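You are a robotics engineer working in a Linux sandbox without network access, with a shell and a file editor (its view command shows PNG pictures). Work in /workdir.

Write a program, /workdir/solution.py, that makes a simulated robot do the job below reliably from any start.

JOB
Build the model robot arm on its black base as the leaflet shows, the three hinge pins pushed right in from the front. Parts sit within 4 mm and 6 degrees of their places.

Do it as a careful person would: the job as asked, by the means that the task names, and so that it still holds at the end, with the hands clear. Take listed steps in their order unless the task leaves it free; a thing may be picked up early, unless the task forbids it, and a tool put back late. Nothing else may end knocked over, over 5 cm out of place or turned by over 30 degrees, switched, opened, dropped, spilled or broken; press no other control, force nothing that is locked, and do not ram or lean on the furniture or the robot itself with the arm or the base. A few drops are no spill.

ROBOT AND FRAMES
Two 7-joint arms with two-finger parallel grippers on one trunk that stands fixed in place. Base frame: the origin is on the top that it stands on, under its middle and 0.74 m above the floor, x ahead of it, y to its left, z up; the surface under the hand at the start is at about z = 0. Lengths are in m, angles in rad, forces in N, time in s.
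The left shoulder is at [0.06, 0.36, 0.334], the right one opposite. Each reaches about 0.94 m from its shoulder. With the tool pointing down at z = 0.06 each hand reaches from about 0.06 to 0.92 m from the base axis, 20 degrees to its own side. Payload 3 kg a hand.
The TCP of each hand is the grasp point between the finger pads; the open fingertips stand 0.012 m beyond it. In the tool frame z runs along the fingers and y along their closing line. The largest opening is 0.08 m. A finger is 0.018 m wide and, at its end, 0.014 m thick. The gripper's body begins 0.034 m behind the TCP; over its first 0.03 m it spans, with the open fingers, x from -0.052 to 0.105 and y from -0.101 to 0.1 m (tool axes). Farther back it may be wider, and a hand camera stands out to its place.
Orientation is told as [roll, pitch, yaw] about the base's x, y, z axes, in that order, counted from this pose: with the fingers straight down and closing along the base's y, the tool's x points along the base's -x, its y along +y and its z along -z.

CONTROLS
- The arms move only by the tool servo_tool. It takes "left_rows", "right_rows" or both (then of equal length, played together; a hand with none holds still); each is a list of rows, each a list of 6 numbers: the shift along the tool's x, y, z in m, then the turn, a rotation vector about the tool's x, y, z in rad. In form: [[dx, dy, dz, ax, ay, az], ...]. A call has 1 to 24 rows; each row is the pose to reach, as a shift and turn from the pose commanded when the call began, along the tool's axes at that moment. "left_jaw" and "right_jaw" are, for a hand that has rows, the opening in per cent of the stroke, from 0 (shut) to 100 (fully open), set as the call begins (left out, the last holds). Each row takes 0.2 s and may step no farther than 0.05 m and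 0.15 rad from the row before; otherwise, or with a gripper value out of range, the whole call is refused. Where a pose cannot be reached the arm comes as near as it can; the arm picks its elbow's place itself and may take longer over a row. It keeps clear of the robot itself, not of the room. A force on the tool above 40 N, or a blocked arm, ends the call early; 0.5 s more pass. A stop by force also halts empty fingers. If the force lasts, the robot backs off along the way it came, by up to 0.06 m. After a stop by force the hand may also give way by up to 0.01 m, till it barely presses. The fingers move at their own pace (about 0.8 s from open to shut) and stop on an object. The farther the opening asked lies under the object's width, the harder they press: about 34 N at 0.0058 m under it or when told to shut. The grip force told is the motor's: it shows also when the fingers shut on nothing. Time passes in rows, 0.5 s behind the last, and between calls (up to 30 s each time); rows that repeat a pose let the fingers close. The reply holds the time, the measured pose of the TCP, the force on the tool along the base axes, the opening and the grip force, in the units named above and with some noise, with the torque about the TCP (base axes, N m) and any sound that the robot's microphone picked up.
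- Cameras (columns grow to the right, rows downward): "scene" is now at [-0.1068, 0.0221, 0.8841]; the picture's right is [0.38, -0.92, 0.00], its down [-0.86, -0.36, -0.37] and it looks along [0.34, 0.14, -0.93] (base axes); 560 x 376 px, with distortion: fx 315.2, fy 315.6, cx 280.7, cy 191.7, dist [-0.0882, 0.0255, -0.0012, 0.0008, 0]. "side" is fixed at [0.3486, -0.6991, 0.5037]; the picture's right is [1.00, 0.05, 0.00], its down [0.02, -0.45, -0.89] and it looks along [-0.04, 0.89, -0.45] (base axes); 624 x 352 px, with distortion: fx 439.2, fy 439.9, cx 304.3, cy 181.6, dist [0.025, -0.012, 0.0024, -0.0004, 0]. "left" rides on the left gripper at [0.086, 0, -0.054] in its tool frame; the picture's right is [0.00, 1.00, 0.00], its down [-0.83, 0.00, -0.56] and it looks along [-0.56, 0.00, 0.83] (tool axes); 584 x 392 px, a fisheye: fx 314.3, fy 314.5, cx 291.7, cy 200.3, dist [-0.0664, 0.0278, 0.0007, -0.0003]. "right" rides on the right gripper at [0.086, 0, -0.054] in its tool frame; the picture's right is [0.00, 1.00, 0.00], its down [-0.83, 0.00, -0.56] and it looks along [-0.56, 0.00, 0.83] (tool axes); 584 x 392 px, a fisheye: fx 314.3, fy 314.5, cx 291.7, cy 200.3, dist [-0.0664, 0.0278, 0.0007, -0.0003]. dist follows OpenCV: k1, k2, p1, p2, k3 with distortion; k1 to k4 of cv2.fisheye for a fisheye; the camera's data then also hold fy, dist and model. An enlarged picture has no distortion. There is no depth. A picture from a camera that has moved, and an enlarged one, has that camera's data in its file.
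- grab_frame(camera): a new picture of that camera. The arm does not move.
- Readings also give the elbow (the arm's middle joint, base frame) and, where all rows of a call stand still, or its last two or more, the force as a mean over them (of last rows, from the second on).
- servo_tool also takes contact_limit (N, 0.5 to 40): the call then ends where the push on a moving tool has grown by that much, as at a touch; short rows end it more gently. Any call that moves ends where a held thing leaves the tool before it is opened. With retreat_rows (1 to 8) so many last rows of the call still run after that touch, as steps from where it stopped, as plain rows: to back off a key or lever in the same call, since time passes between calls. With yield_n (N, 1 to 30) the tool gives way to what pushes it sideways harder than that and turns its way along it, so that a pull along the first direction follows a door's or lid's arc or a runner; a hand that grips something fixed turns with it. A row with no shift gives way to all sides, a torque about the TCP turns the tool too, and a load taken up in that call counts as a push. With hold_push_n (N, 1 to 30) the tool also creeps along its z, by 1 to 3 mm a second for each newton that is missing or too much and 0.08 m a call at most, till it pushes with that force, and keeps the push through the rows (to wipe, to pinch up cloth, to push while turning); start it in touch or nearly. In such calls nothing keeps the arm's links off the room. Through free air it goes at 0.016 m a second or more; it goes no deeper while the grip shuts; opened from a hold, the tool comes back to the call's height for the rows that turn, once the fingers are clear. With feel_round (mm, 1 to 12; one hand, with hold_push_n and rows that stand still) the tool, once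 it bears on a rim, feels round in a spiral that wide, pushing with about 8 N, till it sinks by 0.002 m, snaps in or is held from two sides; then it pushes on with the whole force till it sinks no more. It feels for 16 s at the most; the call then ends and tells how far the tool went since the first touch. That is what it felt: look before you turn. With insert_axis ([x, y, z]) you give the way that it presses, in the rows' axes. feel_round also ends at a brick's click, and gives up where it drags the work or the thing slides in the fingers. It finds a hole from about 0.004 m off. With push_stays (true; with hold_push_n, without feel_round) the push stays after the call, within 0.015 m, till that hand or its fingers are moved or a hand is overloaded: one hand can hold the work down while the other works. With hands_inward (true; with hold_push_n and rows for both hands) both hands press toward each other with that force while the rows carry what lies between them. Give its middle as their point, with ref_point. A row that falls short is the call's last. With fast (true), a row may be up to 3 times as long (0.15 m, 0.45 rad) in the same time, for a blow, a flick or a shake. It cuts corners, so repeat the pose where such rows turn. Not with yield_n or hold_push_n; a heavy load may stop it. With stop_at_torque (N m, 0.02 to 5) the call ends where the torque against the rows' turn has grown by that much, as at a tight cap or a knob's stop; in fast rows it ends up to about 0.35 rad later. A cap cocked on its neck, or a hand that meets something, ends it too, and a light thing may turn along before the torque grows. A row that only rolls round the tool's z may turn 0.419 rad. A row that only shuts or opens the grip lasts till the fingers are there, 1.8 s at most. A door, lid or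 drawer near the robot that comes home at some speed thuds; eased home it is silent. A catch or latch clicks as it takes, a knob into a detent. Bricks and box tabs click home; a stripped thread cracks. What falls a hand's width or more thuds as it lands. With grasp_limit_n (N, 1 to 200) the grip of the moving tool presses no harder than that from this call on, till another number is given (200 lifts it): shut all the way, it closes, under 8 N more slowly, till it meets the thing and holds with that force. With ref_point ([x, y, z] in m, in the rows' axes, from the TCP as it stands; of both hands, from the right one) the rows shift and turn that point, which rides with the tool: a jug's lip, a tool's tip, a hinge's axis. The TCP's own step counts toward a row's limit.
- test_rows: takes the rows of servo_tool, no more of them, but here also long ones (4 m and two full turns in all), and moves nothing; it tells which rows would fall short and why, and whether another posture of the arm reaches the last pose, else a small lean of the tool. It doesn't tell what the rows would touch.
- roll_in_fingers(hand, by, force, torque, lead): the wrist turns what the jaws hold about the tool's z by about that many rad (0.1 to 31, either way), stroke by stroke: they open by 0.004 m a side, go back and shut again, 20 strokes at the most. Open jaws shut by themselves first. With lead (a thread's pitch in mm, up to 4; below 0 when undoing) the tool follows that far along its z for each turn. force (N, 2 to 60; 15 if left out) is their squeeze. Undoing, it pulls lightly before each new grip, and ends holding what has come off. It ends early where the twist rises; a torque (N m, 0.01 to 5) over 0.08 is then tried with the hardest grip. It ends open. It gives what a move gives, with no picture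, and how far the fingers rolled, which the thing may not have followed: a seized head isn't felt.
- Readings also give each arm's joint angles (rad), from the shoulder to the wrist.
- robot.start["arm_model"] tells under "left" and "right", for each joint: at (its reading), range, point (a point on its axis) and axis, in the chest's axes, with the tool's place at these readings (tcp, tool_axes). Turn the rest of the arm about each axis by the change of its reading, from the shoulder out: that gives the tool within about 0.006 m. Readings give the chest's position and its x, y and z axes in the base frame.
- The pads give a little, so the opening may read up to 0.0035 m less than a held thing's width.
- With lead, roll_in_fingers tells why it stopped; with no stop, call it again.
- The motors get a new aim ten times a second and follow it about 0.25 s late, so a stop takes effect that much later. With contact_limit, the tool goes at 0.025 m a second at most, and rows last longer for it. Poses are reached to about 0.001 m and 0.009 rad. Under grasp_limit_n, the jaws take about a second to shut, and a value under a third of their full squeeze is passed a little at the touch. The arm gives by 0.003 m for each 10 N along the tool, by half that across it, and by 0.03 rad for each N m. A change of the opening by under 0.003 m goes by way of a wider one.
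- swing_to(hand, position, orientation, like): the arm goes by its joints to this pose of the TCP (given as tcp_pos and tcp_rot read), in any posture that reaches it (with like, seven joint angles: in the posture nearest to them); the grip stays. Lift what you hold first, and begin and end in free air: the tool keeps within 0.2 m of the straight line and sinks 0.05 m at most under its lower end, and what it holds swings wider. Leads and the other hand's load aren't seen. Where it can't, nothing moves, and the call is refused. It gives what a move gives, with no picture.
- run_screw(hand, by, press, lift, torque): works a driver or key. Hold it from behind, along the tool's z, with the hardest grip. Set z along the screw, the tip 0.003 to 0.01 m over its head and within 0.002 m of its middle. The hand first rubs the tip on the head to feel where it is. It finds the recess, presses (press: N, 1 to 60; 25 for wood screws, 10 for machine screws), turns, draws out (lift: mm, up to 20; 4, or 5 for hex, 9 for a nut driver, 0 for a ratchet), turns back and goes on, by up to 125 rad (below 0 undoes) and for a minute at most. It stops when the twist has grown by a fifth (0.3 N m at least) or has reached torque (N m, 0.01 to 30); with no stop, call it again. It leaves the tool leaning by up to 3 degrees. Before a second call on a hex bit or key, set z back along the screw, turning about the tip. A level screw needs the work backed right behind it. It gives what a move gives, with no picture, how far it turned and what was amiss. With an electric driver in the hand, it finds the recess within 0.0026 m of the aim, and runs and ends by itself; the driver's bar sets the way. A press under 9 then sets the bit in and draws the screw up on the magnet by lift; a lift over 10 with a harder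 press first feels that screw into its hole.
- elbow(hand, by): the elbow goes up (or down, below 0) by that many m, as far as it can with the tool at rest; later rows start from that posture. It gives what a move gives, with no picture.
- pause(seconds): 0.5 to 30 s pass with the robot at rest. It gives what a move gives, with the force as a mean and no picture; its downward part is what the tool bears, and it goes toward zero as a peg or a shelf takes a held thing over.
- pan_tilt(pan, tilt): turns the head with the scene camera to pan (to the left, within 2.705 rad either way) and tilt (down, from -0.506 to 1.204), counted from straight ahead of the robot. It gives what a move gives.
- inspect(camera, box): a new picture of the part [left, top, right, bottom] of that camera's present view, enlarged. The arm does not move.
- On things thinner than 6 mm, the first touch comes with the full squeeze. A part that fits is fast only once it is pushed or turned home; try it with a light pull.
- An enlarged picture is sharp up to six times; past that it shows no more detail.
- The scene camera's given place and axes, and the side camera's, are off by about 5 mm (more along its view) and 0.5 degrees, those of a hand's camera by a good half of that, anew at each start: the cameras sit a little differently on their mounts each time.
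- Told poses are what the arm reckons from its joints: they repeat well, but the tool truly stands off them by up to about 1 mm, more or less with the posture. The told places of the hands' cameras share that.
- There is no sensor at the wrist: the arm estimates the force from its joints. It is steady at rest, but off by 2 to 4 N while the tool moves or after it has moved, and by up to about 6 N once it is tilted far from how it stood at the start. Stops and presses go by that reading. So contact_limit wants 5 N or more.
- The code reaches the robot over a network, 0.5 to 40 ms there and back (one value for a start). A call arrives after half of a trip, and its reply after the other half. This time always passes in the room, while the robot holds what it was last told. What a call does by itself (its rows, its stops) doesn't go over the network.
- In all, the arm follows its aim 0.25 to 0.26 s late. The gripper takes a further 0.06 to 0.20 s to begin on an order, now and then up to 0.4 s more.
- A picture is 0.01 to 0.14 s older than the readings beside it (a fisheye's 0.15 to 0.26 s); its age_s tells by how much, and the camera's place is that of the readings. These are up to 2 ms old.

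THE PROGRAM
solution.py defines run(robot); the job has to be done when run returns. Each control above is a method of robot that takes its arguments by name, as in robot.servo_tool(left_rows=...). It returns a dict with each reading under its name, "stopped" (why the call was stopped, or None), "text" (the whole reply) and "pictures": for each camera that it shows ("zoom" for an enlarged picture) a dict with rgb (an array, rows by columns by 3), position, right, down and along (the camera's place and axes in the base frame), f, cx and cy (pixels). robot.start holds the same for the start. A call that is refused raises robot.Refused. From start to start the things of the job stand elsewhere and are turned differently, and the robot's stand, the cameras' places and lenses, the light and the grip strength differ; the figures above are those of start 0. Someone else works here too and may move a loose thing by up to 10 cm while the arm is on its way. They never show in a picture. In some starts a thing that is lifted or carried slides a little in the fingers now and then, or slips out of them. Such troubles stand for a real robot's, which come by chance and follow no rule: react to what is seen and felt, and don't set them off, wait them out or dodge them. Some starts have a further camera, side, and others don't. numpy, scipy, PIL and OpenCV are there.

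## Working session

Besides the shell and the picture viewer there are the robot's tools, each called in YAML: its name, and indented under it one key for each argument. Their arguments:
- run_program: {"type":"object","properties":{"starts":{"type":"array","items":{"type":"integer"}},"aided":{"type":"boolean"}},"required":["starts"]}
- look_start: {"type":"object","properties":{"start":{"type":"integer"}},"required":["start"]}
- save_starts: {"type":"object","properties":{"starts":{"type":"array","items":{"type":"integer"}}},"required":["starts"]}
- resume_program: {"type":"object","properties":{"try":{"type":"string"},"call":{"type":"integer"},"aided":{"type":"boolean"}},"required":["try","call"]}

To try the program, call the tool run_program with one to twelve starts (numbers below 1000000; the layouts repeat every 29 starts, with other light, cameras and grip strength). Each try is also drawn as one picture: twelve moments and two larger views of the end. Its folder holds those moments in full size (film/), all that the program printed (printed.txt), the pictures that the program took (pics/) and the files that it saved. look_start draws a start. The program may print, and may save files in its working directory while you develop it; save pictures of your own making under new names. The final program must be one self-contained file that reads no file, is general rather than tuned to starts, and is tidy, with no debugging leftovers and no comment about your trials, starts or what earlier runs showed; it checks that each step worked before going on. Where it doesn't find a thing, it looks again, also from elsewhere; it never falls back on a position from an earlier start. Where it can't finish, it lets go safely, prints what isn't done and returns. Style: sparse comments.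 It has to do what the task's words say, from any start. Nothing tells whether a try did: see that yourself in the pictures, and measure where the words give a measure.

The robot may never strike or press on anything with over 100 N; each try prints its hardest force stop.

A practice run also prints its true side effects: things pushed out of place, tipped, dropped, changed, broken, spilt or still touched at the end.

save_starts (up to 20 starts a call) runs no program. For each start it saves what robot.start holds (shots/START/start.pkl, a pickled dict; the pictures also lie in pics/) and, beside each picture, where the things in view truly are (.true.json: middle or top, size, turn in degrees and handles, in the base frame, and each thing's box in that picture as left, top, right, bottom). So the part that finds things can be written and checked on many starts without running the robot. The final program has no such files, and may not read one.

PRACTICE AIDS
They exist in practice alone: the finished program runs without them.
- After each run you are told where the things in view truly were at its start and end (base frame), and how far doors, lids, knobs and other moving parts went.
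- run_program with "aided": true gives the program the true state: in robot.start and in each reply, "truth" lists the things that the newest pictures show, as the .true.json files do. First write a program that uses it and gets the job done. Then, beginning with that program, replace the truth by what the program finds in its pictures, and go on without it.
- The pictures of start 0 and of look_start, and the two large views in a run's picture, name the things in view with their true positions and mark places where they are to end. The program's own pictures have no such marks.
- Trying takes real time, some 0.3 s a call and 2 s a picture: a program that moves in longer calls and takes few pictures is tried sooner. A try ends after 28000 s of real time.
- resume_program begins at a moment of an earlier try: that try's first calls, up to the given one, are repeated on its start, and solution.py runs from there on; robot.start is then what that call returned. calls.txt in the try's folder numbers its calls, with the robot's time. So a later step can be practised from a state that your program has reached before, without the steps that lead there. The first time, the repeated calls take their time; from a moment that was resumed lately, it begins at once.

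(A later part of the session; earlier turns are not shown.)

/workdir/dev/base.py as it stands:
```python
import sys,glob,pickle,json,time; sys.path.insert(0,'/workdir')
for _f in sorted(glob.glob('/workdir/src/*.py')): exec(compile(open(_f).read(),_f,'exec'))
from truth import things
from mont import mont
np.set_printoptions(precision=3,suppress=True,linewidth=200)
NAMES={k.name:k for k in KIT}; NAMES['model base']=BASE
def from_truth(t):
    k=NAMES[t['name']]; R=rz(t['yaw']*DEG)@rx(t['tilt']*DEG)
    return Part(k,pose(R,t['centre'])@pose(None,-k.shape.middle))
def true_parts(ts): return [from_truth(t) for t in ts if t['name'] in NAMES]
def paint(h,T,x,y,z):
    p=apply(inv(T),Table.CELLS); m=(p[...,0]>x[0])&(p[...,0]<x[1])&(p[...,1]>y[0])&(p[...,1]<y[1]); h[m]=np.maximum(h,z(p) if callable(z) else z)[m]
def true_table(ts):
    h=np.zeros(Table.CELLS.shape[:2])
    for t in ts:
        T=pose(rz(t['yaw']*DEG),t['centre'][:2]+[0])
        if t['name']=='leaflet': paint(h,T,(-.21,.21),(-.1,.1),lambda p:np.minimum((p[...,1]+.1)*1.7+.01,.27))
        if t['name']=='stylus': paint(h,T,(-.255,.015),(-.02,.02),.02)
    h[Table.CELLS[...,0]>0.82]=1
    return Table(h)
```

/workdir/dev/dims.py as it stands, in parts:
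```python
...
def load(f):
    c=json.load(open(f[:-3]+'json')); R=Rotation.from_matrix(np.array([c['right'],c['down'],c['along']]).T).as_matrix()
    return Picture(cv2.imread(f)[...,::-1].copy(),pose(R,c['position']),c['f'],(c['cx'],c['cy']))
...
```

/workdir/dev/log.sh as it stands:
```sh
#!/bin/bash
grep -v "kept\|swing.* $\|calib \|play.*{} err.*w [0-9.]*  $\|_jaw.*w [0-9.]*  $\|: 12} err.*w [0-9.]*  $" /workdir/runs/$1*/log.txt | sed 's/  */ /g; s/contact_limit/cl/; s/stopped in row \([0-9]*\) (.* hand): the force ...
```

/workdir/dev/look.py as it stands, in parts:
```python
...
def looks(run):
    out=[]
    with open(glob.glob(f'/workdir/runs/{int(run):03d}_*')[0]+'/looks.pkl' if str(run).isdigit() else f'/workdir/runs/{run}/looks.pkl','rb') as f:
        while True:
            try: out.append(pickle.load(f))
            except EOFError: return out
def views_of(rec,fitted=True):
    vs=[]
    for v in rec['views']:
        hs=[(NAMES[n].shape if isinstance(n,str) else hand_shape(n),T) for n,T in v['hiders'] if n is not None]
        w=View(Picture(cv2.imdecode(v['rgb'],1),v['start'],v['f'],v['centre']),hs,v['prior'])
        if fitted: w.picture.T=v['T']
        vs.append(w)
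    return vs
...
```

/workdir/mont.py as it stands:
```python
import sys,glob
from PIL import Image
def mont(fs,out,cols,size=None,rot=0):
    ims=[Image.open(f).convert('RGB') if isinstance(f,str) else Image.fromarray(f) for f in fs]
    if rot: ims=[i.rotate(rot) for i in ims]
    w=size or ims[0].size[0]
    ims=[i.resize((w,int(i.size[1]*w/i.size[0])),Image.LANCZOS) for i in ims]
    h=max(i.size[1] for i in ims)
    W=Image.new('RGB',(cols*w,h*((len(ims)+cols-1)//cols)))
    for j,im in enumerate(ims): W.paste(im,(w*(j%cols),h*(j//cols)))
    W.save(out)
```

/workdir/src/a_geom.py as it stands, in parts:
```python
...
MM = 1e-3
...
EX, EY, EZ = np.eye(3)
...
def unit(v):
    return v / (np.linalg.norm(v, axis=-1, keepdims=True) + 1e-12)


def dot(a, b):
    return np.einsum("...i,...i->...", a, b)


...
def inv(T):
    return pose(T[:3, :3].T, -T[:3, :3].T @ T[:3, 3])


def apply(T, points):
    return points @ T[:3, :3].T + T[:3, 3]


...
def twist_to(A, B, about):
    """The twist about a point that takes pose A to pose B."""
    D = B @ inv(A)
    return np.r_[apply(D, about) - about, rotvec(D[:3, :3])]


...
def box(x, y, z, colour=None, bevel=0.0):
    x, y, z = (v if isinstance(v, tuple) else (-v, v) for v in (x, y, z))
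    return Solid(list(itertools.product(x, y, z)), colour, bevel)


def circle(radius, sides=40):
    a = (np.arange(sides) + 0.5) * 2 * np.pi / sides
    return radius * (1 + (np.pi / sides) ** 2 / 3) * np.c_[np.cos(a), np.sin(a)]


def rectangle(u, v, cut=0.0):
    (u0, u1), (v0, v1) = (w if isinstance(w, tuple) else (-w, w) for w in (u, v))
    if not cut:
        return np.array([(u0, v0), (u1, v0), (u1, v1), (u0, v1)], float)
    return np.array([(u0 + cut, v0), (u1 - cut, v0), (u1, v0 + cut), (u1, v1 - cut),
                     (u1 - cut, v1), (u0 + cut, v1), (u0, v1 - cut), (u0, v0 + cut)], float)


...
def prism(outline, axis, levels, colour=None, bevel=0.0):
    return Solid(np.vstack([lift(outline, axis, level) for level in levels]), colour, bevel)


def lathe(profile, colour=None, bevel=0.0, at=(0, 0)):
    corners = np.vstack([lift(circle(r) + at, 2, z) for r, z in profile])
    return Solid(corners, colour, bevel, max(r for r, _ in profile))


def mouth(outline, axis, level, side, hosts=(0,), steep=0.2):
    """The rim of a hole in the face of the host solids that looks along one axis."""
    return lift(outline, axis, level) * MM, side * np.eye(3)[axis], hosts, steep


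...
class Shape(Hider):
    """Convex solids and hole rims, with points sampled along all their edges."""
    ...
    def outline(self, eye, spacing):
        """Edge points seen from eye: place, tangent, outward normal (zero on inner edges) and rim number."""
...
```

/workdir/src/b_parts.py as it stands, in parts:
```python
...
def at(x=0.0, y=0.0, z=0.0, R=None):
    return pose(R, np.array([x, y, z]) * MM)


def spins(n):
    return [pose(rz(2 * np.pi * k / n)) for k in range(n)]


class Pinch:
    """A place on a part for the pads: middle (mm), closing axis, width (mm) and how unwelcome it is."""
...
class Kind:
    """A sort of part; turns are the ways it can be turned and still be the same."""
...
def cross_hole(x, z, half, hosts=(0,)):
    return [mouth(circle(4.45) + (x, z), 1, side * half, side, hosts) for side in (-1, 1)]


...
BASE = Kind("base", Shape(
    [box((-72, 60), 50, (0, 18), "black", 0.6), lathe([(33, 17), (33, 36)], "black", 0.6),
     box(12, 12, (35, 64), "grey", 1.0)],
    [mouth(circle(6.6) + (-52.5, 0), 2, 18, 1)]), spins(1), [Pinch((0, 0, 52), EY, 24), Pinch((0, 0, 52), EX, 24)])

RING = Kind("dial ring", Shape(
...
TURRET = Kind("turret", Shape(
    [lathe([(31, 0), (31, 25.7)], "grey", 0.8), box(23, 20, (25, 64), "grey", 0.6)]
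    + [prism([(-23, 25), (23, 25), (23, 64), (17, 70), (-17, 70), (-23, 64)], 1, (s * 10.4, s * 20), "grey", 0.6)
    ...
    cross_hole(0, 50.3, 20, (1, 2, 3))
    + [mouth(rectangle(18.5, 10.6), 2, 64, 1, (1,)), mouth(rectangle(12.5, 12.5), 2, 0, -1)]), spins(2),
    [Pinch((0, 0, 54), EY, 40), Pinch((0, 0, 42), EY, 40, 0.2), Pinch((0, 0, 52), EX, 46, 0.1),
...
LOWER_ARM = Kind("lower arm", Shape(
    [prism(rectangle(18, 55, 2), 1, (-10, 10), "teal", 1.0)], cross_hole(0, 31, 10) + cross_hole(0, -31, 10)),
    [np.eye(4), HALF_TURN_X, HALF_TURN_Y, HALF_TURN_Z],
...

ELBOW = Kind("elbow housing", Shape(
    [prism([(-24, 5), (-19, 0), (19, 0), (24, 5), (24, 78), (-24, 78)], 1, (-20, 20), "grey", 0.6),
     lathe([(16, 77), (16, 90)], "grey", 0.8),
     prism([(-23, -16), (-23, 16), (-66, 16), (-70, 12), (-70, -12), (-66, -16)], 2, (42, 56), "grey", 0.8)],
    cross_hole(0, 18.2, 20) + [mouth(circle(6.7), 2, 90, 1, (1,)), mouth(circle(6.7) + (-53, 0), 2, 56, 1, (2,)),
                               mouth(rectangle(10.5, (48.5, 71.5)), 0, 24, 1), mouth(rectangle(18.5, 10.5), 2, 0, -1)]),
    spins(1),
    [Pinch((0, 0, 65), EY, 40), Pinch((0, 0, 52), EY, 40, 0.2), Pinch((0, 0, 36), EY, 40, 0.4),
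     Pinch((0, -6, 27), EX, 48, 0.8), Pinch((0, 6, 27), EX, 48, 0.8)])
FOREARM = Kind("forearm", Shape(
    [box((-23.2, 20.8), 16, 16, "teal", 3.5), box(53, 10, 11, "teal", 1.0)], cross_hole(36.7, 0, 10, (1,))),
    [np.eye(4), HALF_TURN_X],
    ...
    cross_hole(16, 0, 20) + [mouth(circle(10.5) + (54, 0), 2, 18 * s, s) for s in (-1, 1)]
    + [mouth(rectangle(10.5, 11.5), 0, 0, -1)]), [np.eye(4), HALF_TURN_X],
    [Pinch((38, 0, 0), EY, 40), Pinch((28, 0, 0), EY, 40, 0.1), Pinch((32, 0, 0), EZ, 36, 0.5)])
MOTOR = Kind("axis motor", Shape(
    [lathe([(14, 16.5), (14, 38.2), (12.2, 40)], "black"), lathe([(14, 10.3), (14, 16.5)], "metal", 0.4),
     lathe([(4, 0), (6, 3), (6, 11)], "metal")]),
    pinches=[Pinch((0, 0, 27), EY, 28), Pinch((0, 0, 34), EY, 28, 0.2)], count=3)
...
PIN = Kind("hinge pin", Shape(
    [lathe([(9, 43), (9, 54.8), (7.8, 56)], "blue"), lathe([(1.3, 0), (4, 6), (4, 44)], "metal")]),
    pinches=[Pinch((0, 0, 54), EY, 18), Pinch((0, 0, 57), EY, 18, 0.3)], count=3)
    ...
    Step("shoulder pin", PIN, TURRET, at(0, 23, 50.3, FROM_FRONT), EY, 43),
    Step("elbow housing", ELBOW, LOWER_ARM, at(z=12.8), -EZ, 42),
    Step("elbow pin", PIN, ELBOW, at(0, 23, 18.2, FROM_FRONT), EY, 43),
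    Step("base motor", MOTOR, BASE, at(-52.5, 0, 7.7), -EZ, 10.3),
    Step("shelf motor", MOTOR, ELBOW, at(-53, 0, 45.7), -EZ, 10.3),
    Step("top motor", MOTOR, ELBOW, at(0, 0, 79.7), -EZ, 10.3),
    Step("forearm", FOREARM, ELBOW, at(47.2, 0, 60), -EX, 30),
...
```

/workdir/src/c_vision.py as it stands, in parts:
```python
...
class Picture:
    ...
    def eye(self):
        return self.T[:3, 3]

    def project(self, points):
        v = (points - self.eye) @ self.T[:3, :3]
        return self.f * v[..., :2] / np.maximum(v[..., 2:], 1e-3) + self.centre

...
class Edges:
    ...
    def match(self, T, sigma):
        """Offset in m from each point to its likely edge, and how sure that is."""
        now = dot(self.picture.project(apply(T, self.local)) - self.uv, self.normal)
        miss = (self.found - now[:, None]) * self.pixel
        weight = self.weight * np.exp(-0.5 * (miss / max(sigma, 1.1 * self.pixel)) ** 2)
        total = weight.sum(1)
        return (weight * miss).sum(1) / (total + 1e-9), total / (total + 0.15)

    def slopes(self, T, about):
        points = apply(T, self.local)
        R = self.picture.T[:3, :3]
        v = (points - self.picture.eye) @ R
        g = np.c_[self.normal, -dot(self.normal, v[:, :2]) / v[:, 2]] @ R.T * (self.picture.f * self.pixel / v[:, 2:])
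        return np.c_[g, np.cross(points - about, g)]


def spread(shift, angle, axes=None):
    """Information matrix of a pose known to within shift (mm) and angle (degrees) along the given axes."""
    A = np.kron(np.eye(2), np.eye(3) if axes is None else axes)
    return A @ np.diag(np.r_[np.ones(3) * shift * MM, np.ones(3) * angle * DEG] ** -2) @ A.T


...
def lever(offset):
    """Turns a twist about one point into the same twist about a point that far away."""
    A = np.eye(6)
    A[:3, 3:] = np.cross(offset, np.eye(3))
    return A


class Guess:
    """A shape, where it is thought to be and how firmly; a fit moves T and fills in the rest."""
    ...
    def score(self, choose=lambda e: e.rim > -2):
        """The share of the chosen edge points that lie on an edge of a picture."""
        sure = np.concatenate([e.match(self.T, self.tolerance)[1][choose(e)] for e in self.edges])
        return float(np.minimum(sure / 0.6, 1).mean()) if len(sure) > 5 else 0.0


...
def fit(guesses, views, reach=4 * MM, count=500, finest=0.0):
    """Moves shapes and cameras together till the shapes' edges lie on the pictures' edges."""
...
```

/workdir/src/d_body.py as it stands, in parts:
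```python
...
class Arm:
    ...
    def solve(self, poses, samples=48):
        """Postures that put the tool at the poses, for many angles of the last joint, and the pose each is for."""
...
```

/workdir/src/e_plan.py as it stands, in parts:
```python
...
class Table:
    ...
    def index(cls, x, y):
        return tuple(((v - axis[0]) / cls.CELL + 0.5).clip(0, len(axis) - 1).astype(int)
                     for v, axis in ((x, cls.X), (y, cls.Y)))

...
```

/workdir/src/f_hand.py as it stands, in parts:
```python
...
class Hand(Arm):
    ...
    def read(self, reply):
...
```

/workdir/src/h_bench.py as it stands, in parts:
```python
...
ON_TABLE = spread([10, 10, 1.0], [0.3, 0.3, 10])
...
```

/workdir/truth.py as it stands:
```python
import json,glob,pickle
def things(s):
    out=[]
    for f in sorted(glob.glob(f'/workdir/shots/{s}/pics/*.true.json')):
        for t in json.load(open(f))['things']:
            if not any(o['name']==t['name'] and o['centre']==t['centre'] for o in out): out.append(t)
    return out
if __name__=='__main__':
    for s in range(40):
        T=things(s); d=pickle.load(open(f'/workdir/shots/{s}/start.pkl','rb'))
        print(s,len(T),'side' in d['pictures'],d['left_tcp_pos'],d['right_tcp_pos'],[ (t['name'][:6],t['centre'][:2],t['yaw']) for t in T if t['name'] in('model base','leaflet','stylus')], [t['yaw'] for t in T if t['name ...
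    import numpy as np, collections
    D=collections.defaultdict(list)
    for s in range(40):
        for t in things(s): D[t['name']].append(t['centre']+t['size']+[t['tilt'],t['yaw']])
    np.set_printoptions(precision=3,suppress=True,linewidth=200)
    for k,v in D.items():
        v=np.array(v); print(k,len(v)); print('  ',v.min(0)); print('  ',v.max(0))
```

View /tmp/look.png

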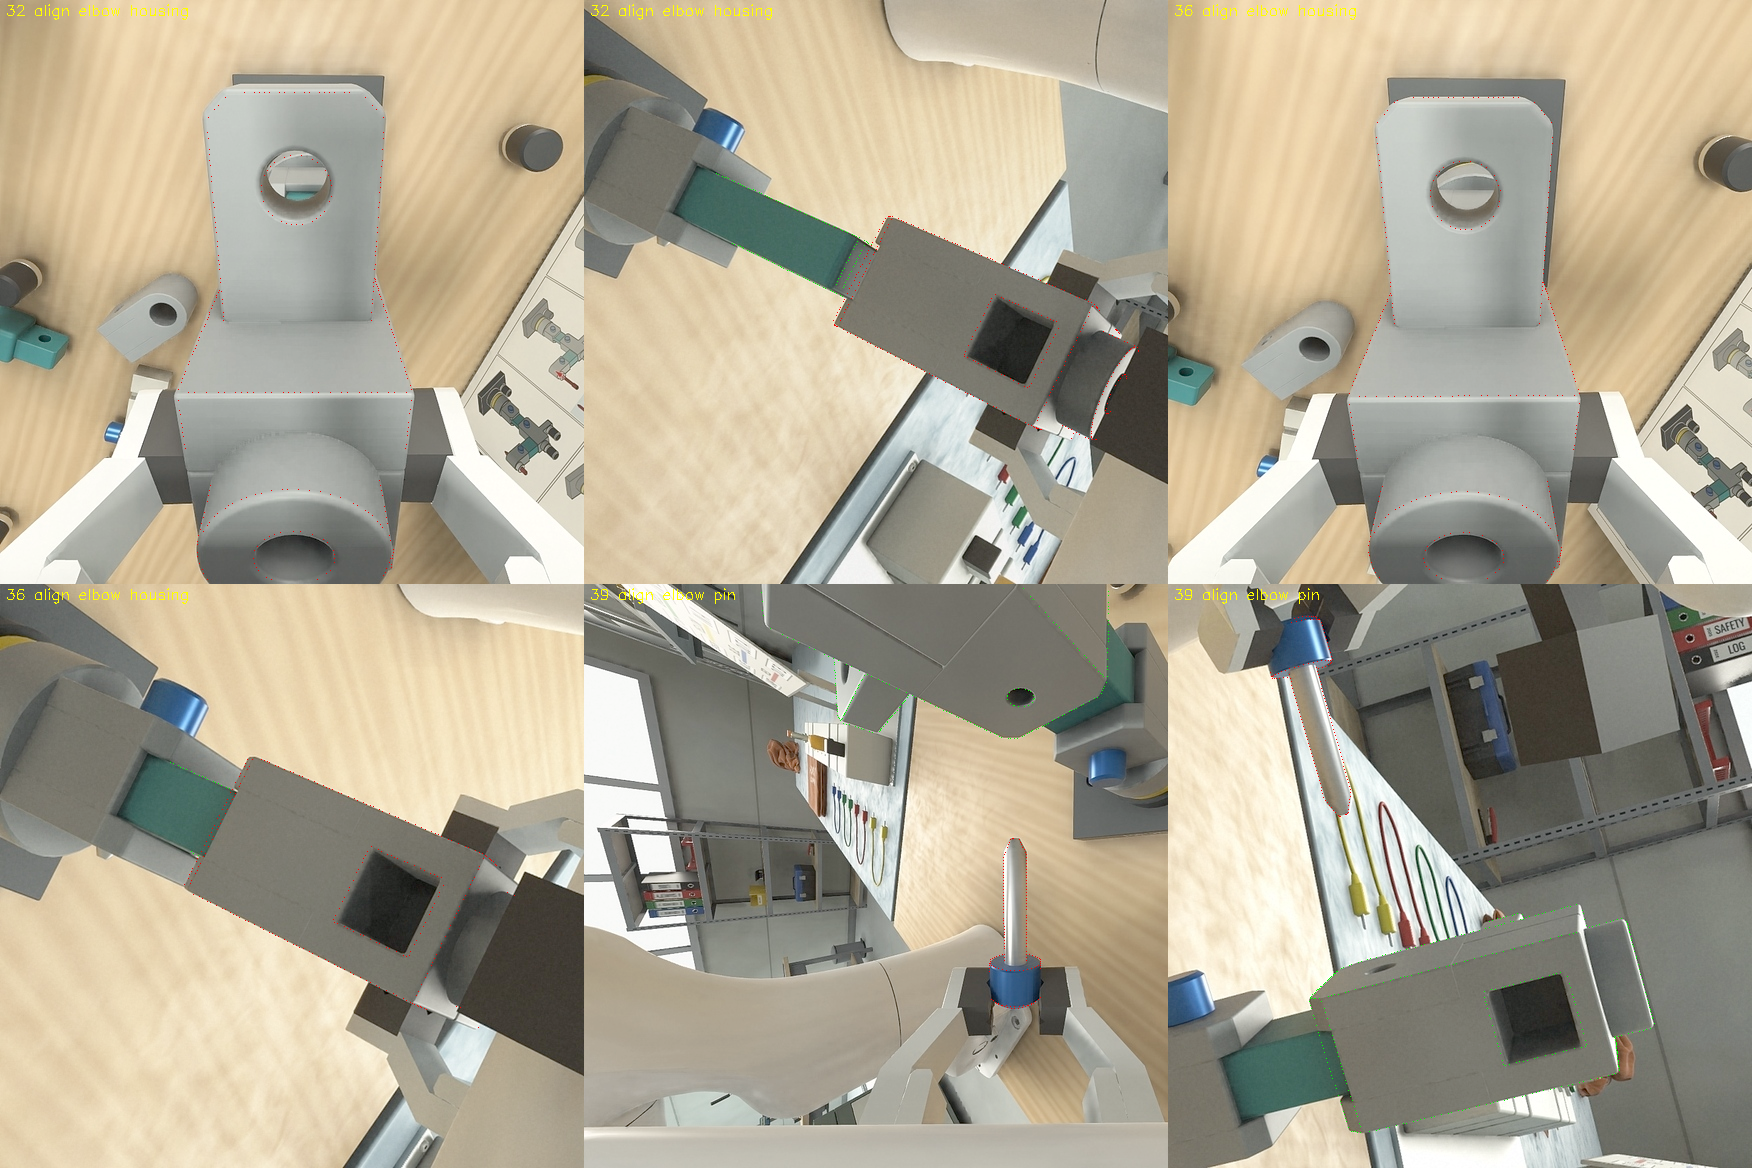

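```bash
cd /workdir; cat dev/bundle.py | cut -c1-220; python - <<'E'
import pickle,collections
d=pickle.load(open('/workdir/shots7.pkl','rb')); print(len(d),d[:2]); print(collections.Counter(x[0] for x in d))
E
sed -n 1,20p dev/dims.py | cut -c1-200
```

```text
from dims import *
D['elbow housing'][0].update(s0=42,s1=56,hz=18); D['turret'][0].update(hx=23,hd=26,hz=51)
import importlib
if len(sys.argv)>1: exec(open(sys.argv[1]).read())
par={n:{k:float(v) for k,v in D[n][0].items()} for n in D}
views=[]; obj={}; cam={}
for n,s,l,f in S:
    t=[t for t in things(s) if t['name']==n][0]; o,R=D[n][2]()
    T=pose(rz(t['yaw']*DEG)@(np.eye(3) if R is None else R),t['centre'])@pose(None,np.array(o)*MM)
    obj.setdefault((s,n),[T,T]); h=(s,n in('turret','lower arm','elbow housing')); cam.setdefault(h,np.eye(4)); views.append((n,(s,n),h,load(f)))
idx={}; N=0
for k in [(n,p) for n in par for p in par[n]]: idx[k]=N; N+=1
for k in list(obj)+list(cam): idx[k]=N; N+=6
for it,reach in enumerate([5,5,4,3,2,2,1.5,1,1,1]):
    H=np.zeros((N,N)); g=np.zeros(N); fits=[]; res=[]
    sh={n:D[n][1](**par[n]) for n in D}; pert={n:[D[n][1](**{**par[n],k:par[n][k]+0.2}) for k in par[n]] for n in D}
    for n in par:
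        for k in par[n]: H[idx[n,k],idx[n,k]]+=3
    for k,(T,T0) in obj.items():
        P=spread([.5,.5,.3],[.05,.05,.4]) if k[1] not in('hinge pin','stylus') else spread(.5,1); i=idx[k]; c=apply(T,sh[k[1]].middle); H[i:i+6,i:i+6]+=P; g[i:i+6]-=P@twist_to(T0,T,c)
    for k,C in cam.items():
        P=spread(3,.3); i=idx[k]; H[i:i+6,i:i+6]+=P; g[i:i+6]-=P@twist_to(np.eye(4),C,np.zeros(3))
    for n,ok,h,p0 in views:
        p=Picture(p0.rgb,p0.T@cam[h],p0.f,p0.centre); p.levels=p0.levels; T=obj[ok][0]; c=apply(T,sh[n].middle)
        F=Fit(sh[n],T,[(p,())],spread(3,.4) if it<3 else spread(.7,.15),(8 if it<3 else 3)*MM,count=1000,finest=reach*MM); fits.append(F); e=F.edges[0]; miss,sure=e.match(F.T,reach*MM/2.5)
        J=e.slopes(F.T,c); uv=p.project(apply(F.T,e.local)); cols=[]
        for q in pert[n]:
            X,Tn,_,_=q.outline(apply(inv(F.T),p.eye),0); u2=p.project(apply(F.T,X)); t2=unit(p.project(apply(F.T,X+Tn*MM))-u2)
            _,j=cKDTree(u2).query(uv); n2=t2[j][:,::-1]*[1,-1]; cs=dot(n2,e.normal); nn=unit(n2*np.sign(cs)[:,None]+e.normal)
            d=dot(u2[j]-uv,nn)*e.pixel*1e3/0.2; cols.append(np.where((abs(cs)>.95)&(abs(d)<1.6),d,0))
        B=np.array(cols).T*MM; w=sure/(0.2*MM)**2*0.2; dv=twist_to(T,F.T,c); miss=miss+J@dv; res.append(dv)
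        Rc=p0.T[:3,:3]; arm=c-p0.eye; M=np.zeros((6,6)); M[:3,:3]=-Rc; M[3:,3:]=-Rc; M[:3,3:]=np.cross(np.eye(3),arm)@Rc
        A=np.c_[B,J,J@M,J]; Hl=(A*w[:,None]).T@A; gl=A.T@(w*miss); Hl[-6:,-6:]+=spread(.4,.06)
        X=np.linalg.solve(Hl[-6:,-6:],Hl[-6:,:-6]); gl=gl[:-6]-X.T@gl[-6:]; Hl=Hl[:-6,:-6]-Hl[:-6,-6:]@X
        ii=np.r_[[idx[n,k] for k in par[n]],idx[ok]+np.arange(6),idx[h]+np.arange(6)]; H[np.ix_(ii,ii)]+=Hl; g[ii]+=gl
    d=np.linalg.solve(H,g)
    for n in par:
        for k in par[n]: par[n][k]+=np.clip(d[idx[n,k]],-2,2)
    for k in obj: obj[k][0]=twisted(obj[k][0],d[idx[k]:idx[k]+6],apply(obj[k][0],sh[k[1]].middle))
    for k in cam: cam[k]=twisted(cam[k],d[idx[k]:idx[k]+6],np.zeros(3))
for n in par: print(n,{k:round(float(v),2) for k,v in par[n].items()},np.array([F.score for F,v in zip(fits,views) if v[0]==n]))
for k in cam: print(k,twist_to(np.eye(4),cam[k],np.zeros(3))/np.r_[[MM]*3,[DEG]*3])
print('view residual rms',np.sqrt((np.array(res)**2).mean(0))/np.r_[[MM]*3,[DEG]*3])
print('obj z',np.array([(T[2,3]-T0[2,3])*1e3 for T,T0 in obj.values()]))
sel=[13,14,15,16,37,18,19,40,42,7,21,23,24,26,49]
mont([draw(fits[i].edges[0],fits[i].T) for i in sel],'/workdir/pics/a.png',5,400)
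50 [('turret', 4, 'turret 0 0.55', '/workdir/runs/007_start4/pics/009_zoom.png'), ('turret', 4, 'turret 180 0.55', '/workdir/runs/007_start4/pics/015_zoom.png')]
Counter({'model base': 9, 'lower arm': 7, 'elbow housing': 7, 'hinge pin': 7, 'turret': 6, 'forearm': 5, 'axis motor': 3, 'tool flange': 3, 'wrist housing': 2, 'stylus': 1})
import sys,pickle,json; sys.path.insert(0,'/workdir')
exec(open('/workdir/src/a_geom.py').read()); exec(open('/workdir/src/c_vision.py').read())
from truth import things
from mont import mont
from scipy.spatial import cKDTree
np.set_printoptions(precision=2,suppress=True,linewidth=200)
def load(f):
    c=json.load(open(f[:-3]+'json')); R=Rotation.from_matrix(np.array([c['right'],c['down'],c['along']]).T).as_matrix()
    return Picture(cv2.imread(f)[...,::-1].copy(),pose(R,c['position']),c['f'],(c['cx'],c['cy']))
def draw(e,T,tol=0.3e-3,scale=1):
    im=cv2.resize(e.picture.rgb,None,fx=scale,fy=scale,interpolation=cv2.INTER_CUBIC); im=(255*(im/255.)**0.75).astype(np.uint8); m,s=e.match(T,tol)
    for u,k in zip(e.picture.project(apply(T,e.local)),s): cv2.circle(im,tuple(int(x) for x in ((u+.5)*scale-.5)*16),16,(0,255,0) if k>0.4 else (255,0,0),-1,cv2.LINE_AA,4)
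    return im
D={
'model base':(dict(x0=-72,x1=60,hy=50,h=16,r=32,hb=34,p=13,hx=-54,hr=6.5),lambda x0,x1,hy,h,r,hb,p,hx,hr:Shape([box((x0,x1),hy,(0,h),bevel=.6),lathe([(r,h-1),(r,hb)],bevel=.6),box(p,p,(hb-1,64),bevel=
'turret':(dict(r=31,hd=24,hx=24,hy=20,c=6,px=18.7,py=10.7,hz=52,hr=4.6,e=64),lambda r,hd,hx,hy,c,px,py,hz,hr,e:Shape([lathe([(r,0),(r,hd)],bevel=.8),box(hx,hy,(hd-1,e),bevel=.6)]+[prism([(-hx,hd-1),(h
'lower arm':(dict(hx=18,hy=10,c=2,h=31,hr=4.6),lambda hx,hy,c,h,hr:Shape([prism(rectangle(hx,55,c),1,(-hy,hy),bevel=1)],[mouth(circle(hr)+[0,t*h],1,s*hy,s) for s in(-1,1) for t in(-1,1)]),lambda:([0,0
'elbow housing':(dict(hx=24,hy=20,h=78,c=4,r=16,s0=52,s1=66,sy=16,sc=4,mx=-54,mr=6.5,hz=16,hr=4.6),lambda hx,hy,h,c,r,s0,s1,sy,sc,mx,mr,hz,hr:Shape([prism([(-hx,c),(c-hx,0),(hx-c,0),(hx,c),(hx,h),(-hx
'forearm':(dict(b0=-21,b1=21,hb=16,ty=10,tz=12,hx=37,hr=4.6,bev=3,tb=1),lambda b0,b1,hb,ty,tz,hx,hr,bev,tb:Shape([box((b0,b1),hb,hb,bevel=bev),box(53,ty,tz,bevel=tb)],[mouth(circle(hr)+[hx,0],1,s*ty,s
'wrist housing':(dict(hy=20,hz=18,cx=52,r=10.5,hx=16,hr=4.6),lambda hy,hz,cx,r,hx,hr:Shape([prism(np.r_[circle(hy)+[52,0],[(0,hy),(0,-hy)]],2,(-hz,hz),bevel=.6)],[mouth(circle(hr)+[hx,0],1,s*hy,s) for
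```

```bash
cd /workdir; export OMP_NUM_THREADS=1 OPENBLAS_NUM_THREADS=1; python - <<'E'
import sys; sys.argv=['x']
exec(open('/workdir/dev/look.py').read())
d=pickle.load(open('/workdir/shots7.pkl','rb'))
ims=[cv2.imread(x[3]) for x in d if x[0]=='elbow housing'][:4]
L=looks('014_start11'); ims+=[views_of(L[i])[1].picture.rgb[...,::-1] for i in (33,)]
L=looks('015_start18'); ims+=[views_of(L[i])[1].picture.rgb[...,::-1] for i in (31,)]
ims=[(255*(cv2.resize(i,(520,520))/255.)**.7).astype(np.uint8) for i in ims]
cv2.imwrite('/tmp/look.png',np.vstack([np.hstack(ims[:3]),np.hstack(ims[3:])]))
E
```

```text
(no output)
```

View /tmp/look.png

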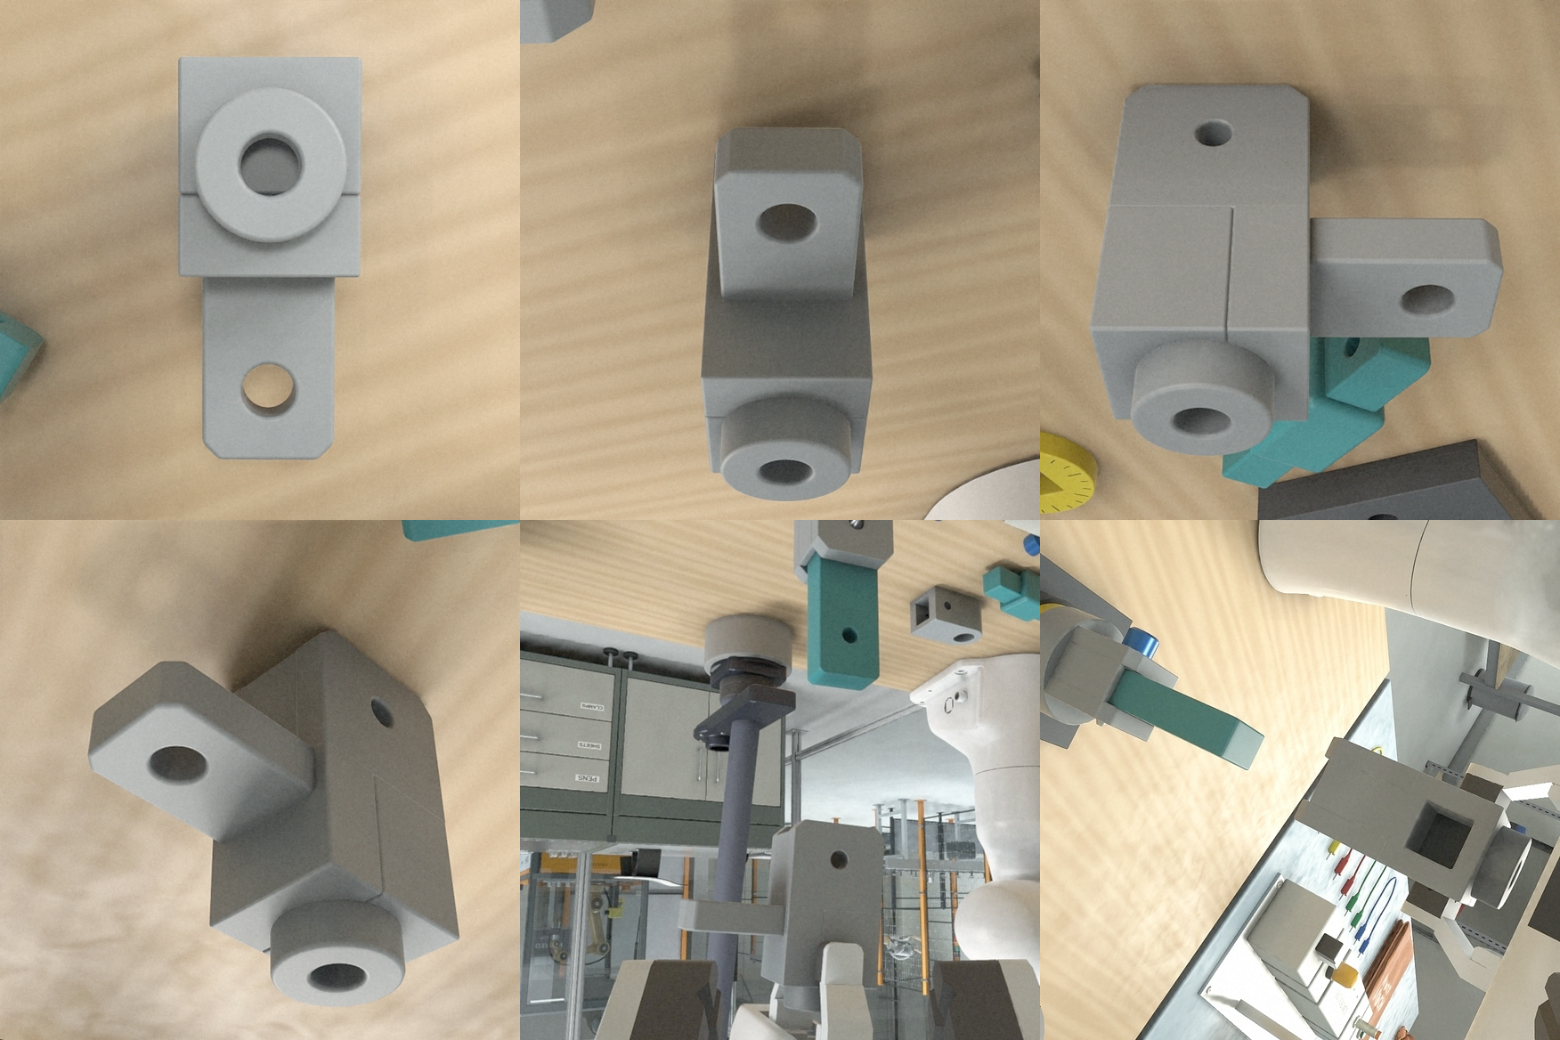

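```bash
cd /workdir; export OMP_NUM_THREADS=1 OPENBLAS_NUM_THREADS=1; cat > dev/refine.py <<'E'
"""python dev/refine.py RUN... : refines the dimensions below on recorded looks"""
import sys; RUNS=sys.argv[1:]; sys.argv=['x']
exec(open('/workdir/dev/look.py').read())
from scipy.spatial import cKDTree
def ch(x,z,half,r,hosts=(0,)): return [mouth(circle(r)+(x,z),1,s*half,s,hosts) for s in(-1,1)]
D={
'base':(dict(x0=-72,x1=60,hy=50,h=18,r=33,hb=36,p=12,hp=64,hx=-52.5,hr=6.6),lambda x0,x1,hy,h,r,hb,p,hp,hx,hr:Shape([box((x0,x1),hy,(0,h),None,.6),lathe([(r,h-1),(r,hb)],None,.6),box(p,p,(hb-1,hp),None,1.)],[mouth(circle(hr)+(hx,0),2,h,1)])),
'dial ring':(dict(r=29.5,h=10,s=12.5),lambda r,h,s:Shape([lathe([(r,0),(r,h)],None,.6)],[mouth(rectangle(s,s),2,h,1),mouth(rectangle(s,s),2,0,-1)])),
'turret':(dict(r=31,hd=25.7,hx=23,hy=20,e=64,c=6,top=70,cy=10.4,px=18.5,hz=50.3,hr=4.45),lambda r,hd,hx,hy,e,c,top,cy,px,hz,hr:Shape([lathe([(r,0),(r,hd)],None,.8),box(hx,hy,(25,e),None,.6)]+[prism([(-hx,25),(hx,25),(hx,top-c),(hx-c,top),(c-hx,top),(-hx,top-c)],1,(s*cy,s*hy),None,.6) for s in(-1,1)],ch(0,hz,hy,hr,(1,2,3))+[mouth(rectangle(px,10.6),2,e,1,(1,)),mouth(rectangle(12.5,12.5),2,0,-1)])),
'lower arm':(dict(hx=18,hz=55,c=2,hy=10,h=31,hr=4.45),lambda hx,hz,c,hy,h,hr:Shape([prism(rectangle(hx,hz,c),1,(-hy,hy),None,1.)],ch(0,h,hy,hr)+ch(0,-h,hy,hr))),
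'elbow housing':(dict(hx=24,hy=20,e=5,c=5,cy=10.4,h=78,r=16,top=90,sy=16,sx=70,sc=4,s0=42,s1=56,hz=18.2,hr=4.45,mr=6.7,mx=-53,ky=10.5,k0=48.5,k1=71.5),lambda hx,hy,e,c,cy,h,r,top,sy,sx,sc,s0,s1,hz,hr,mr,mx,ky,k0,k1:Shape([box(hx,hy,(e,h),None,.6),lathe([(r,77),(r,top)],None,.8),prism([(-23,-sy),(-23,sy),(sc-sx,sy),(-sx,sy-sc),(-sx,sc-sy),(sc-sx,-sy)],2,(s0,s1),None,1.)]+[prism([(-hx,c),(c-hx,0),(hx-c,0),(hx,c),(hx,40),(-hx,40)],1,(s*cy,s*hy),None,.6) for s in(-1,1)],ch(0,hz,hy,hr,(0,3,4))+[mouth(circle(mr),2,top,1,(1,)),mouth(circle(mr)+(mx,0),2,s1,1,(2,)),mouth(rectangle(ky,(k0,k1)),0,hx,1)])),
'forearm':(dict(b0=-23.2,b1=20.8,hb=16,bev=3.5,L=53,ty=10,tz=11,hx=36.7,hr=4.45,tb=1),lambda b0,b1,hb,bev,L,ty,tz,hx,hr,tb:Shape([box((b0,b1),hb,hb,None,bev),box(L,ty,tz,None,tb)],ch(hx,0,ty,hr,(1,)))),
'wrist housing':(dict(hy=20,cx=52,hz=18,hx=16,hr=4.45,fx=54,fr=10.5,ky=10.5,kz=11.5),lambda hy,cx,hz,hx,hr,fx,fr,ky,kz:Shape([prism(np.r_[circle(hy)+(cx,0),[(0,hy),(0,-hy)]],2,(-hz,hz),None,.6)],ch(hx,0,hy,hr)+[mouth(circle(fr)+(fx,0),2,hz*s,s) for s in(-1,1)]+[mouth(rectangle(ky,kz),0,0,-1)])),
'axis motor':(dict(r=14,z1=16.5,zc=38.2,rc=12.2,top=40,z0=10.3,rt=4,zt=3,rp=6),lambda r,z1,zc,rc,top,z0,rt,zt,rp:Shape([lathe([(r,z1),(r,zc),(rc,top)]),lathe([(r,z0),(r,z1)],None,.4),lathe([(rt,0),(rp,zt),(rp,11)])])),
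'tool flange':(dict(r=15,z0=24.5,top=36,rt=8.5,zt=1.5,rs=10,hr=7.5),lambda r,z0,top,rt,zt,rs,hr:Shape([lathe([(r,z0),(r,top-.8),(r-.8,top)]),lathe([(rt,0),(rs,zt),(rs,25)])],[mouth(circle(hr),2,top,1)])),
'hinge pin':(dict(r=9,z0=43,top=56,rt=1.3,zt=6,rs=4),lambda r,z0,top,rt,zt,rs:Shape([lathe([(r,z0),(r,top-1.2),(r-1.2,top)]),lathe([(rt,0),(rs,zt),(rs,44)])])),
'stylus':(dict(r=7,z0=66,top=84,rt=1.5,zt=10,rs=5),lambda r,z0,top,rt,zt,rs:Shape([lathe([(r,z0),(r,top-2),(r-2,top)]),lathe([(rt,0),(rs,zt),(rs,67)])])),
}
par={n:{k:float(v) for k,v in D[n][0].items()} for n in D}
import os
if os.path.exists('/tmp/par.pkl'):
    for n,p in pickle.load(open('/tmp/par.pkl','rb')).items(): par[n].update({k:v for k,v in p.items() if k in par[n]})
data=[]
for run in RUNS:
    for r in looks(run):
        if r['tag'].startswith(('after','survey')): continue
        if r['tag'].startswith('align') and data and data[-1]['tag']==r['tag'] and sum(d['tag']==r['tag'] for d in data[-3:])>=3: continue
        data.append(r)
idx={}
for n in par:
    for k in par[n]: idx[n,k]=len(idx)
N=len(idx)
for it in range(3):
    sh={n:D[n][1](**par[n]) for n in D}; pert={n:[D[n][1](**{**par[n],k:par[n][k]+0.2}) for k in par[n]] for n in D}
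    H=np.eye(N)*2; g=np.array([2*(D[n][0][k]-par[n][k]) for n,k in idx]); sc={n:[] for n in D}
    for r in data:
        vs=views_of(r,False); gs=[Guess(sh[x[0]],x[2],x[3] if r['tag']!='calib' else ON_TABLE) for x in r['guesses']]
        for v in vs: v.prior=spread(.6,.1)
        fit(gs,vs,2.5*MM,800)
        if min(x.score() for x in gs if x.seen>30)<.75: continue
        nb=len(gs); P=block_diag(*[x.prior for x in gs+vs]); M=len(P); Hl=np.zeros((N+M,N+M)); gl=np.zeros(N+M); Hl[N:,N:]=P
        gl[N:]=-P@np.concatenate([twist_to(x.start,x.T,x.about) for x in gs]+[twist_to(v.start,v.picture.T,v.about) for v in vs])
        for i,(G,x) in enumerate(zip(gs,r['guesses'])):
            n=x[0]; sc[n].append(G.score())
            for k,(v,e) in enumerate(zip(vs,G.edges)):
                if len(e.local)<10: continue
                p=v.picture; miss,sure=e.match(G.T,.5*MM); J=e.slopes(G.T,G.about); uv=p.project(apply(G.T,e.local)); cols=[]
                for q in pert[n]:
                    X,Tn,_,_=q.outline(apply(inv(G.T),p.eye),0); u2=p.project(apply(G.T,X)); t2=unit(p.project(apply(G.T,X+Tn*MM))-u2)
                    _,j=cKDTree(u2).query(uv); n2=t2[j][:,::-1]*[1,-1]; cs=dot(n2,e.normal); nn=unit(n2*np.sign(cs)[:,None]+e.normal)
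                    d=dot(u2[j]-uv,nn)*e.pixel*1e3/0.2; cols.append(np.where((abs(cs)>.95)&(abs(d)<1.6),d,0))
                A=np.c_[np.array(cols).T*MM,J,-J@lever(G.about-v.about)]; w=sure*.2/max(.15*MM,.6*e.pixel)**2
                ii=np.r_[[idx[n,a] for a in par[n]],N+6*i+np.arange(6),N+6*(nb+k)+np.arange(6)]
                Hl[np.ix_(ii,ii)]+=(A*w[:,None]).T@A; gl[ii]+=A.T@(w*miss)
        X=np.linalg.solve(Hl[N:,N:],Hl[N:,:N]); H+=Hl[:N,:N]-Hl[:N,N:]@X; g+=gl[:N]-X.T@gl[N:]
    for n,k in (('base','x1'),('elbow housing','top'),('turret','top'),('base','hp'),('forearm','L'),('hinge pin','top'),('stylus','top'),('axis motor','top'),('tool flange','top')):
        H[idx[n,k],idx[n,k]]+=200; g[idx[n,k]]+=200*(D[n][0][k]-par[n][k])
    d=np.linalg.solve(H,g); sd=np.sqrt(np.diag(np.linalg.inv(H)))
    for n,k in idx: par[n][k]+=np.clip(1.3*d[idx[n,k]],-1,1)
    print(it,{n[:6]:round(float(np.mean(s)),3) for n,s in sc.items() if s},flush=True)
for n in par:
    if sc[n]: print(n,len(sc[n]),' '.join(f"{k}={v:.2f}"+('?' if sd[idx[n,k]]>.15 else '') for k,v in par[n].items()))
pickle.dump(par,open('/tmp/par.pkl','wb'))
E
rm -f /tmp/par.pkl; time python dev/refine.py 014_start11 015_start11 015_start18
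```

```text
0 {'base': 0.942, 'dial r': 0.937, 'turret': 0.92, 'lower ': 0.918, 'elbow ': 0.871, 'axis m': 0.884, 'hinge ': 0.939}
1 {'base': 0.948, 'dial r': 0.943, 'turret': 0.918, 'lower ': 0.924, 'elbow ': 0.902, 'axis m': 0.9, 'hinge ': 0.946}
2 {'base': 0.949, 'dial r': 0.942, 'turret': 0.924, 'lower ': 0.925, 'elbow ': 0.91, 'axis m': 0.902, 'hinge ': 0.949}
base 45 x0=-72.27 x1=59.97 hy=50.07 h=17.85 r=32.87 hb=35.49 p=11.90 hp=63.98 hx=-52.35 hr=6.52
dial ring 12 r=29.40 h=9.99 s=12.60
turret 24 r=30.98 hd=25.50 hx=23.00 hy=19.97 e=63.83 c=6.03 top=70.14 cy=10.27 px=18.62 hz=50.25 hr=4.44
lower arm 11 hx=18.02 hz=55.34 c=2.15 hy=9.91 h=31.19 hr=4.76
elbow housing 11 hx=23.98 hy=19.99 e=5.05 c=5.16 cy=10.35 h=77.98 r=16.01 top=89.94 sy=16.01 sx=69.90 sc=3.97 s0=42.08 s1=55.94 hz=17.91 hr=4.73 mr=6.56 mx=-53.14 ky=10.31 k0=50.06 k1=70.12
axis motor 9 r=13.95 z1=16.49? zc=37.96 rc=11.93 top=39.97 z0=10.09 rt=3.21 zt=2.32 rp=5.98
hinge pin 13 r=8.84 z0=43.26 top=56.01 rt=1.40 zt=5.05 rs=3.93
real	0m19.693s
user	0m19.406s
sys	0m0.268s
```

```bash
cd /workdir; export OMP_NUM_THREADS=1 OPENBLAS_NUM_THREADS=1; python - <<'E'
t=open('src/b_parts.py').read()
def sub(a,b):
    global t
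    assert a in t,a; t=t.replace(a,b)
sub('circle(4.45)','circle(4.6)')
sub('box((-72, 60), 50, (0, 18), "black", 0.6), lathe([(33, 17), (33, 36)]','box((-72.2, 60), 50, (0, 17.9), "black", 0.6), lathe([(32.9, 17), (32.9, 35.6)]')
sub('circle(6.6) + (-52.5, 0), 2, 18, 1','circle(6.55) + (-52.4, 0), 2, 17.9, 1')
sub('(31, 25.7)','(31, 25.5)')
sub('mouth(rectangle(18.5, 10.6), 2, 64','mouth(rectangle(18.6, 10.6), 2, 64')
sub('rectangle(18, 55, 2)','rectangle(18, 55.2, 2.1)'); sub('cross_hole(0, 31, 10) + cross_hole(0, -31, 10)','cross_hole(0, 31.1, 10) + cross_hole(0, -31.1, 10)')
a=t.index('ELBOW = Kind'); b=t.index('    spins(1),\n    [Pinch((0, 0, 65)')
t=t[:a]+'''ELBOW = Kind("elbow housing", Shape(
    [box(24, 20, (5, 78), "grey", 0.6), lathe([(16, 77), (16, 90)], "grey", 0.8),
     prism([(-23, -16), (-23, 16), (-66, 16), (-70, 12), (-70, -12), (-66, -16)], 2, (42, 56), "grey", 1.0)]
    + [prism([(-24, 5), (-19, 0), (19, 0), (24, 5), (24, 9), (-24, 9)], 1, (s * 10.4, s * 20), "grey", 0.6)
       for s in (-1, 1)],
    cross_hole(0, 18, 20) + [mouth(circle(6.6), 2, 90, 1, (1,)), mouth(circle(6.6) + (-53.1, 0), 2, 56, 1, (2,)),
                             mouth(rectangle(10.3, (49.9, 70.3)), 0, 24, 1), mouth(rectangle(18.6, 10.6), 2, 5, -1)]),
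'''+t[b:]
sub('box(53, 10, 11, "teal", 1.0)','box(53, 10, 10, "teal", 1.0)'); sub('mouth(rectangle(10.5, 11.5), 0, 0, -1)','mouth(rectangle(10.3, 10.3), 0, 0, -1)')
sub('(14, 38.2), (12.2, 40)','(14, 38), (12, 40)'); sub('(14, 10.3), (14, 16.5)','(14, 10.1), (14, 16.5)'); sub('[(4, 0), (6, 3), (6, 11)]','[(3.2, 0), (6, 2.4), (6, 11)]')
sub('[(9, 43), (9, 54.8), (7.8, 56)]','[(8.9, 43.2), (8.9, 54.8), (7.7, 56)]'); sub('[(1.3, 0), (4, 6), (4, 44)]','[(1.4, 0), (4, 5), (4, 44)]')
sub('at(z=12.8)','at(z=13.1)'); sub('at(0, 23, 18.2,','at(0, 23, 18,')
sub('at(-52.5, 0, 7.7), -EZ, 10.3','at(-52.4, 0, 8), -EZ, 10'); sub('at(-53, 0, 45.7), -EZ, 10.3','at(-53.1, 0, 46), -EZ, 10'); sub('at(0, 0, 79.7), -EZ, 10.3','at(0, 0, 80), -EZ, 10')
open('src/b_parts.py','w').write(t)
import cv2,numpy as np
ims=[cv2.imread(f'shots/{s}/pics/000_scene.png') for s in (2,5,8,13,17,21,24,26,28)]
cv2.imwrite('/tmp/look.png',np.vstack([np.hstack(ims[k:k+3]) for k in (0,3,6)]))
E
```

```text
(no output)
```

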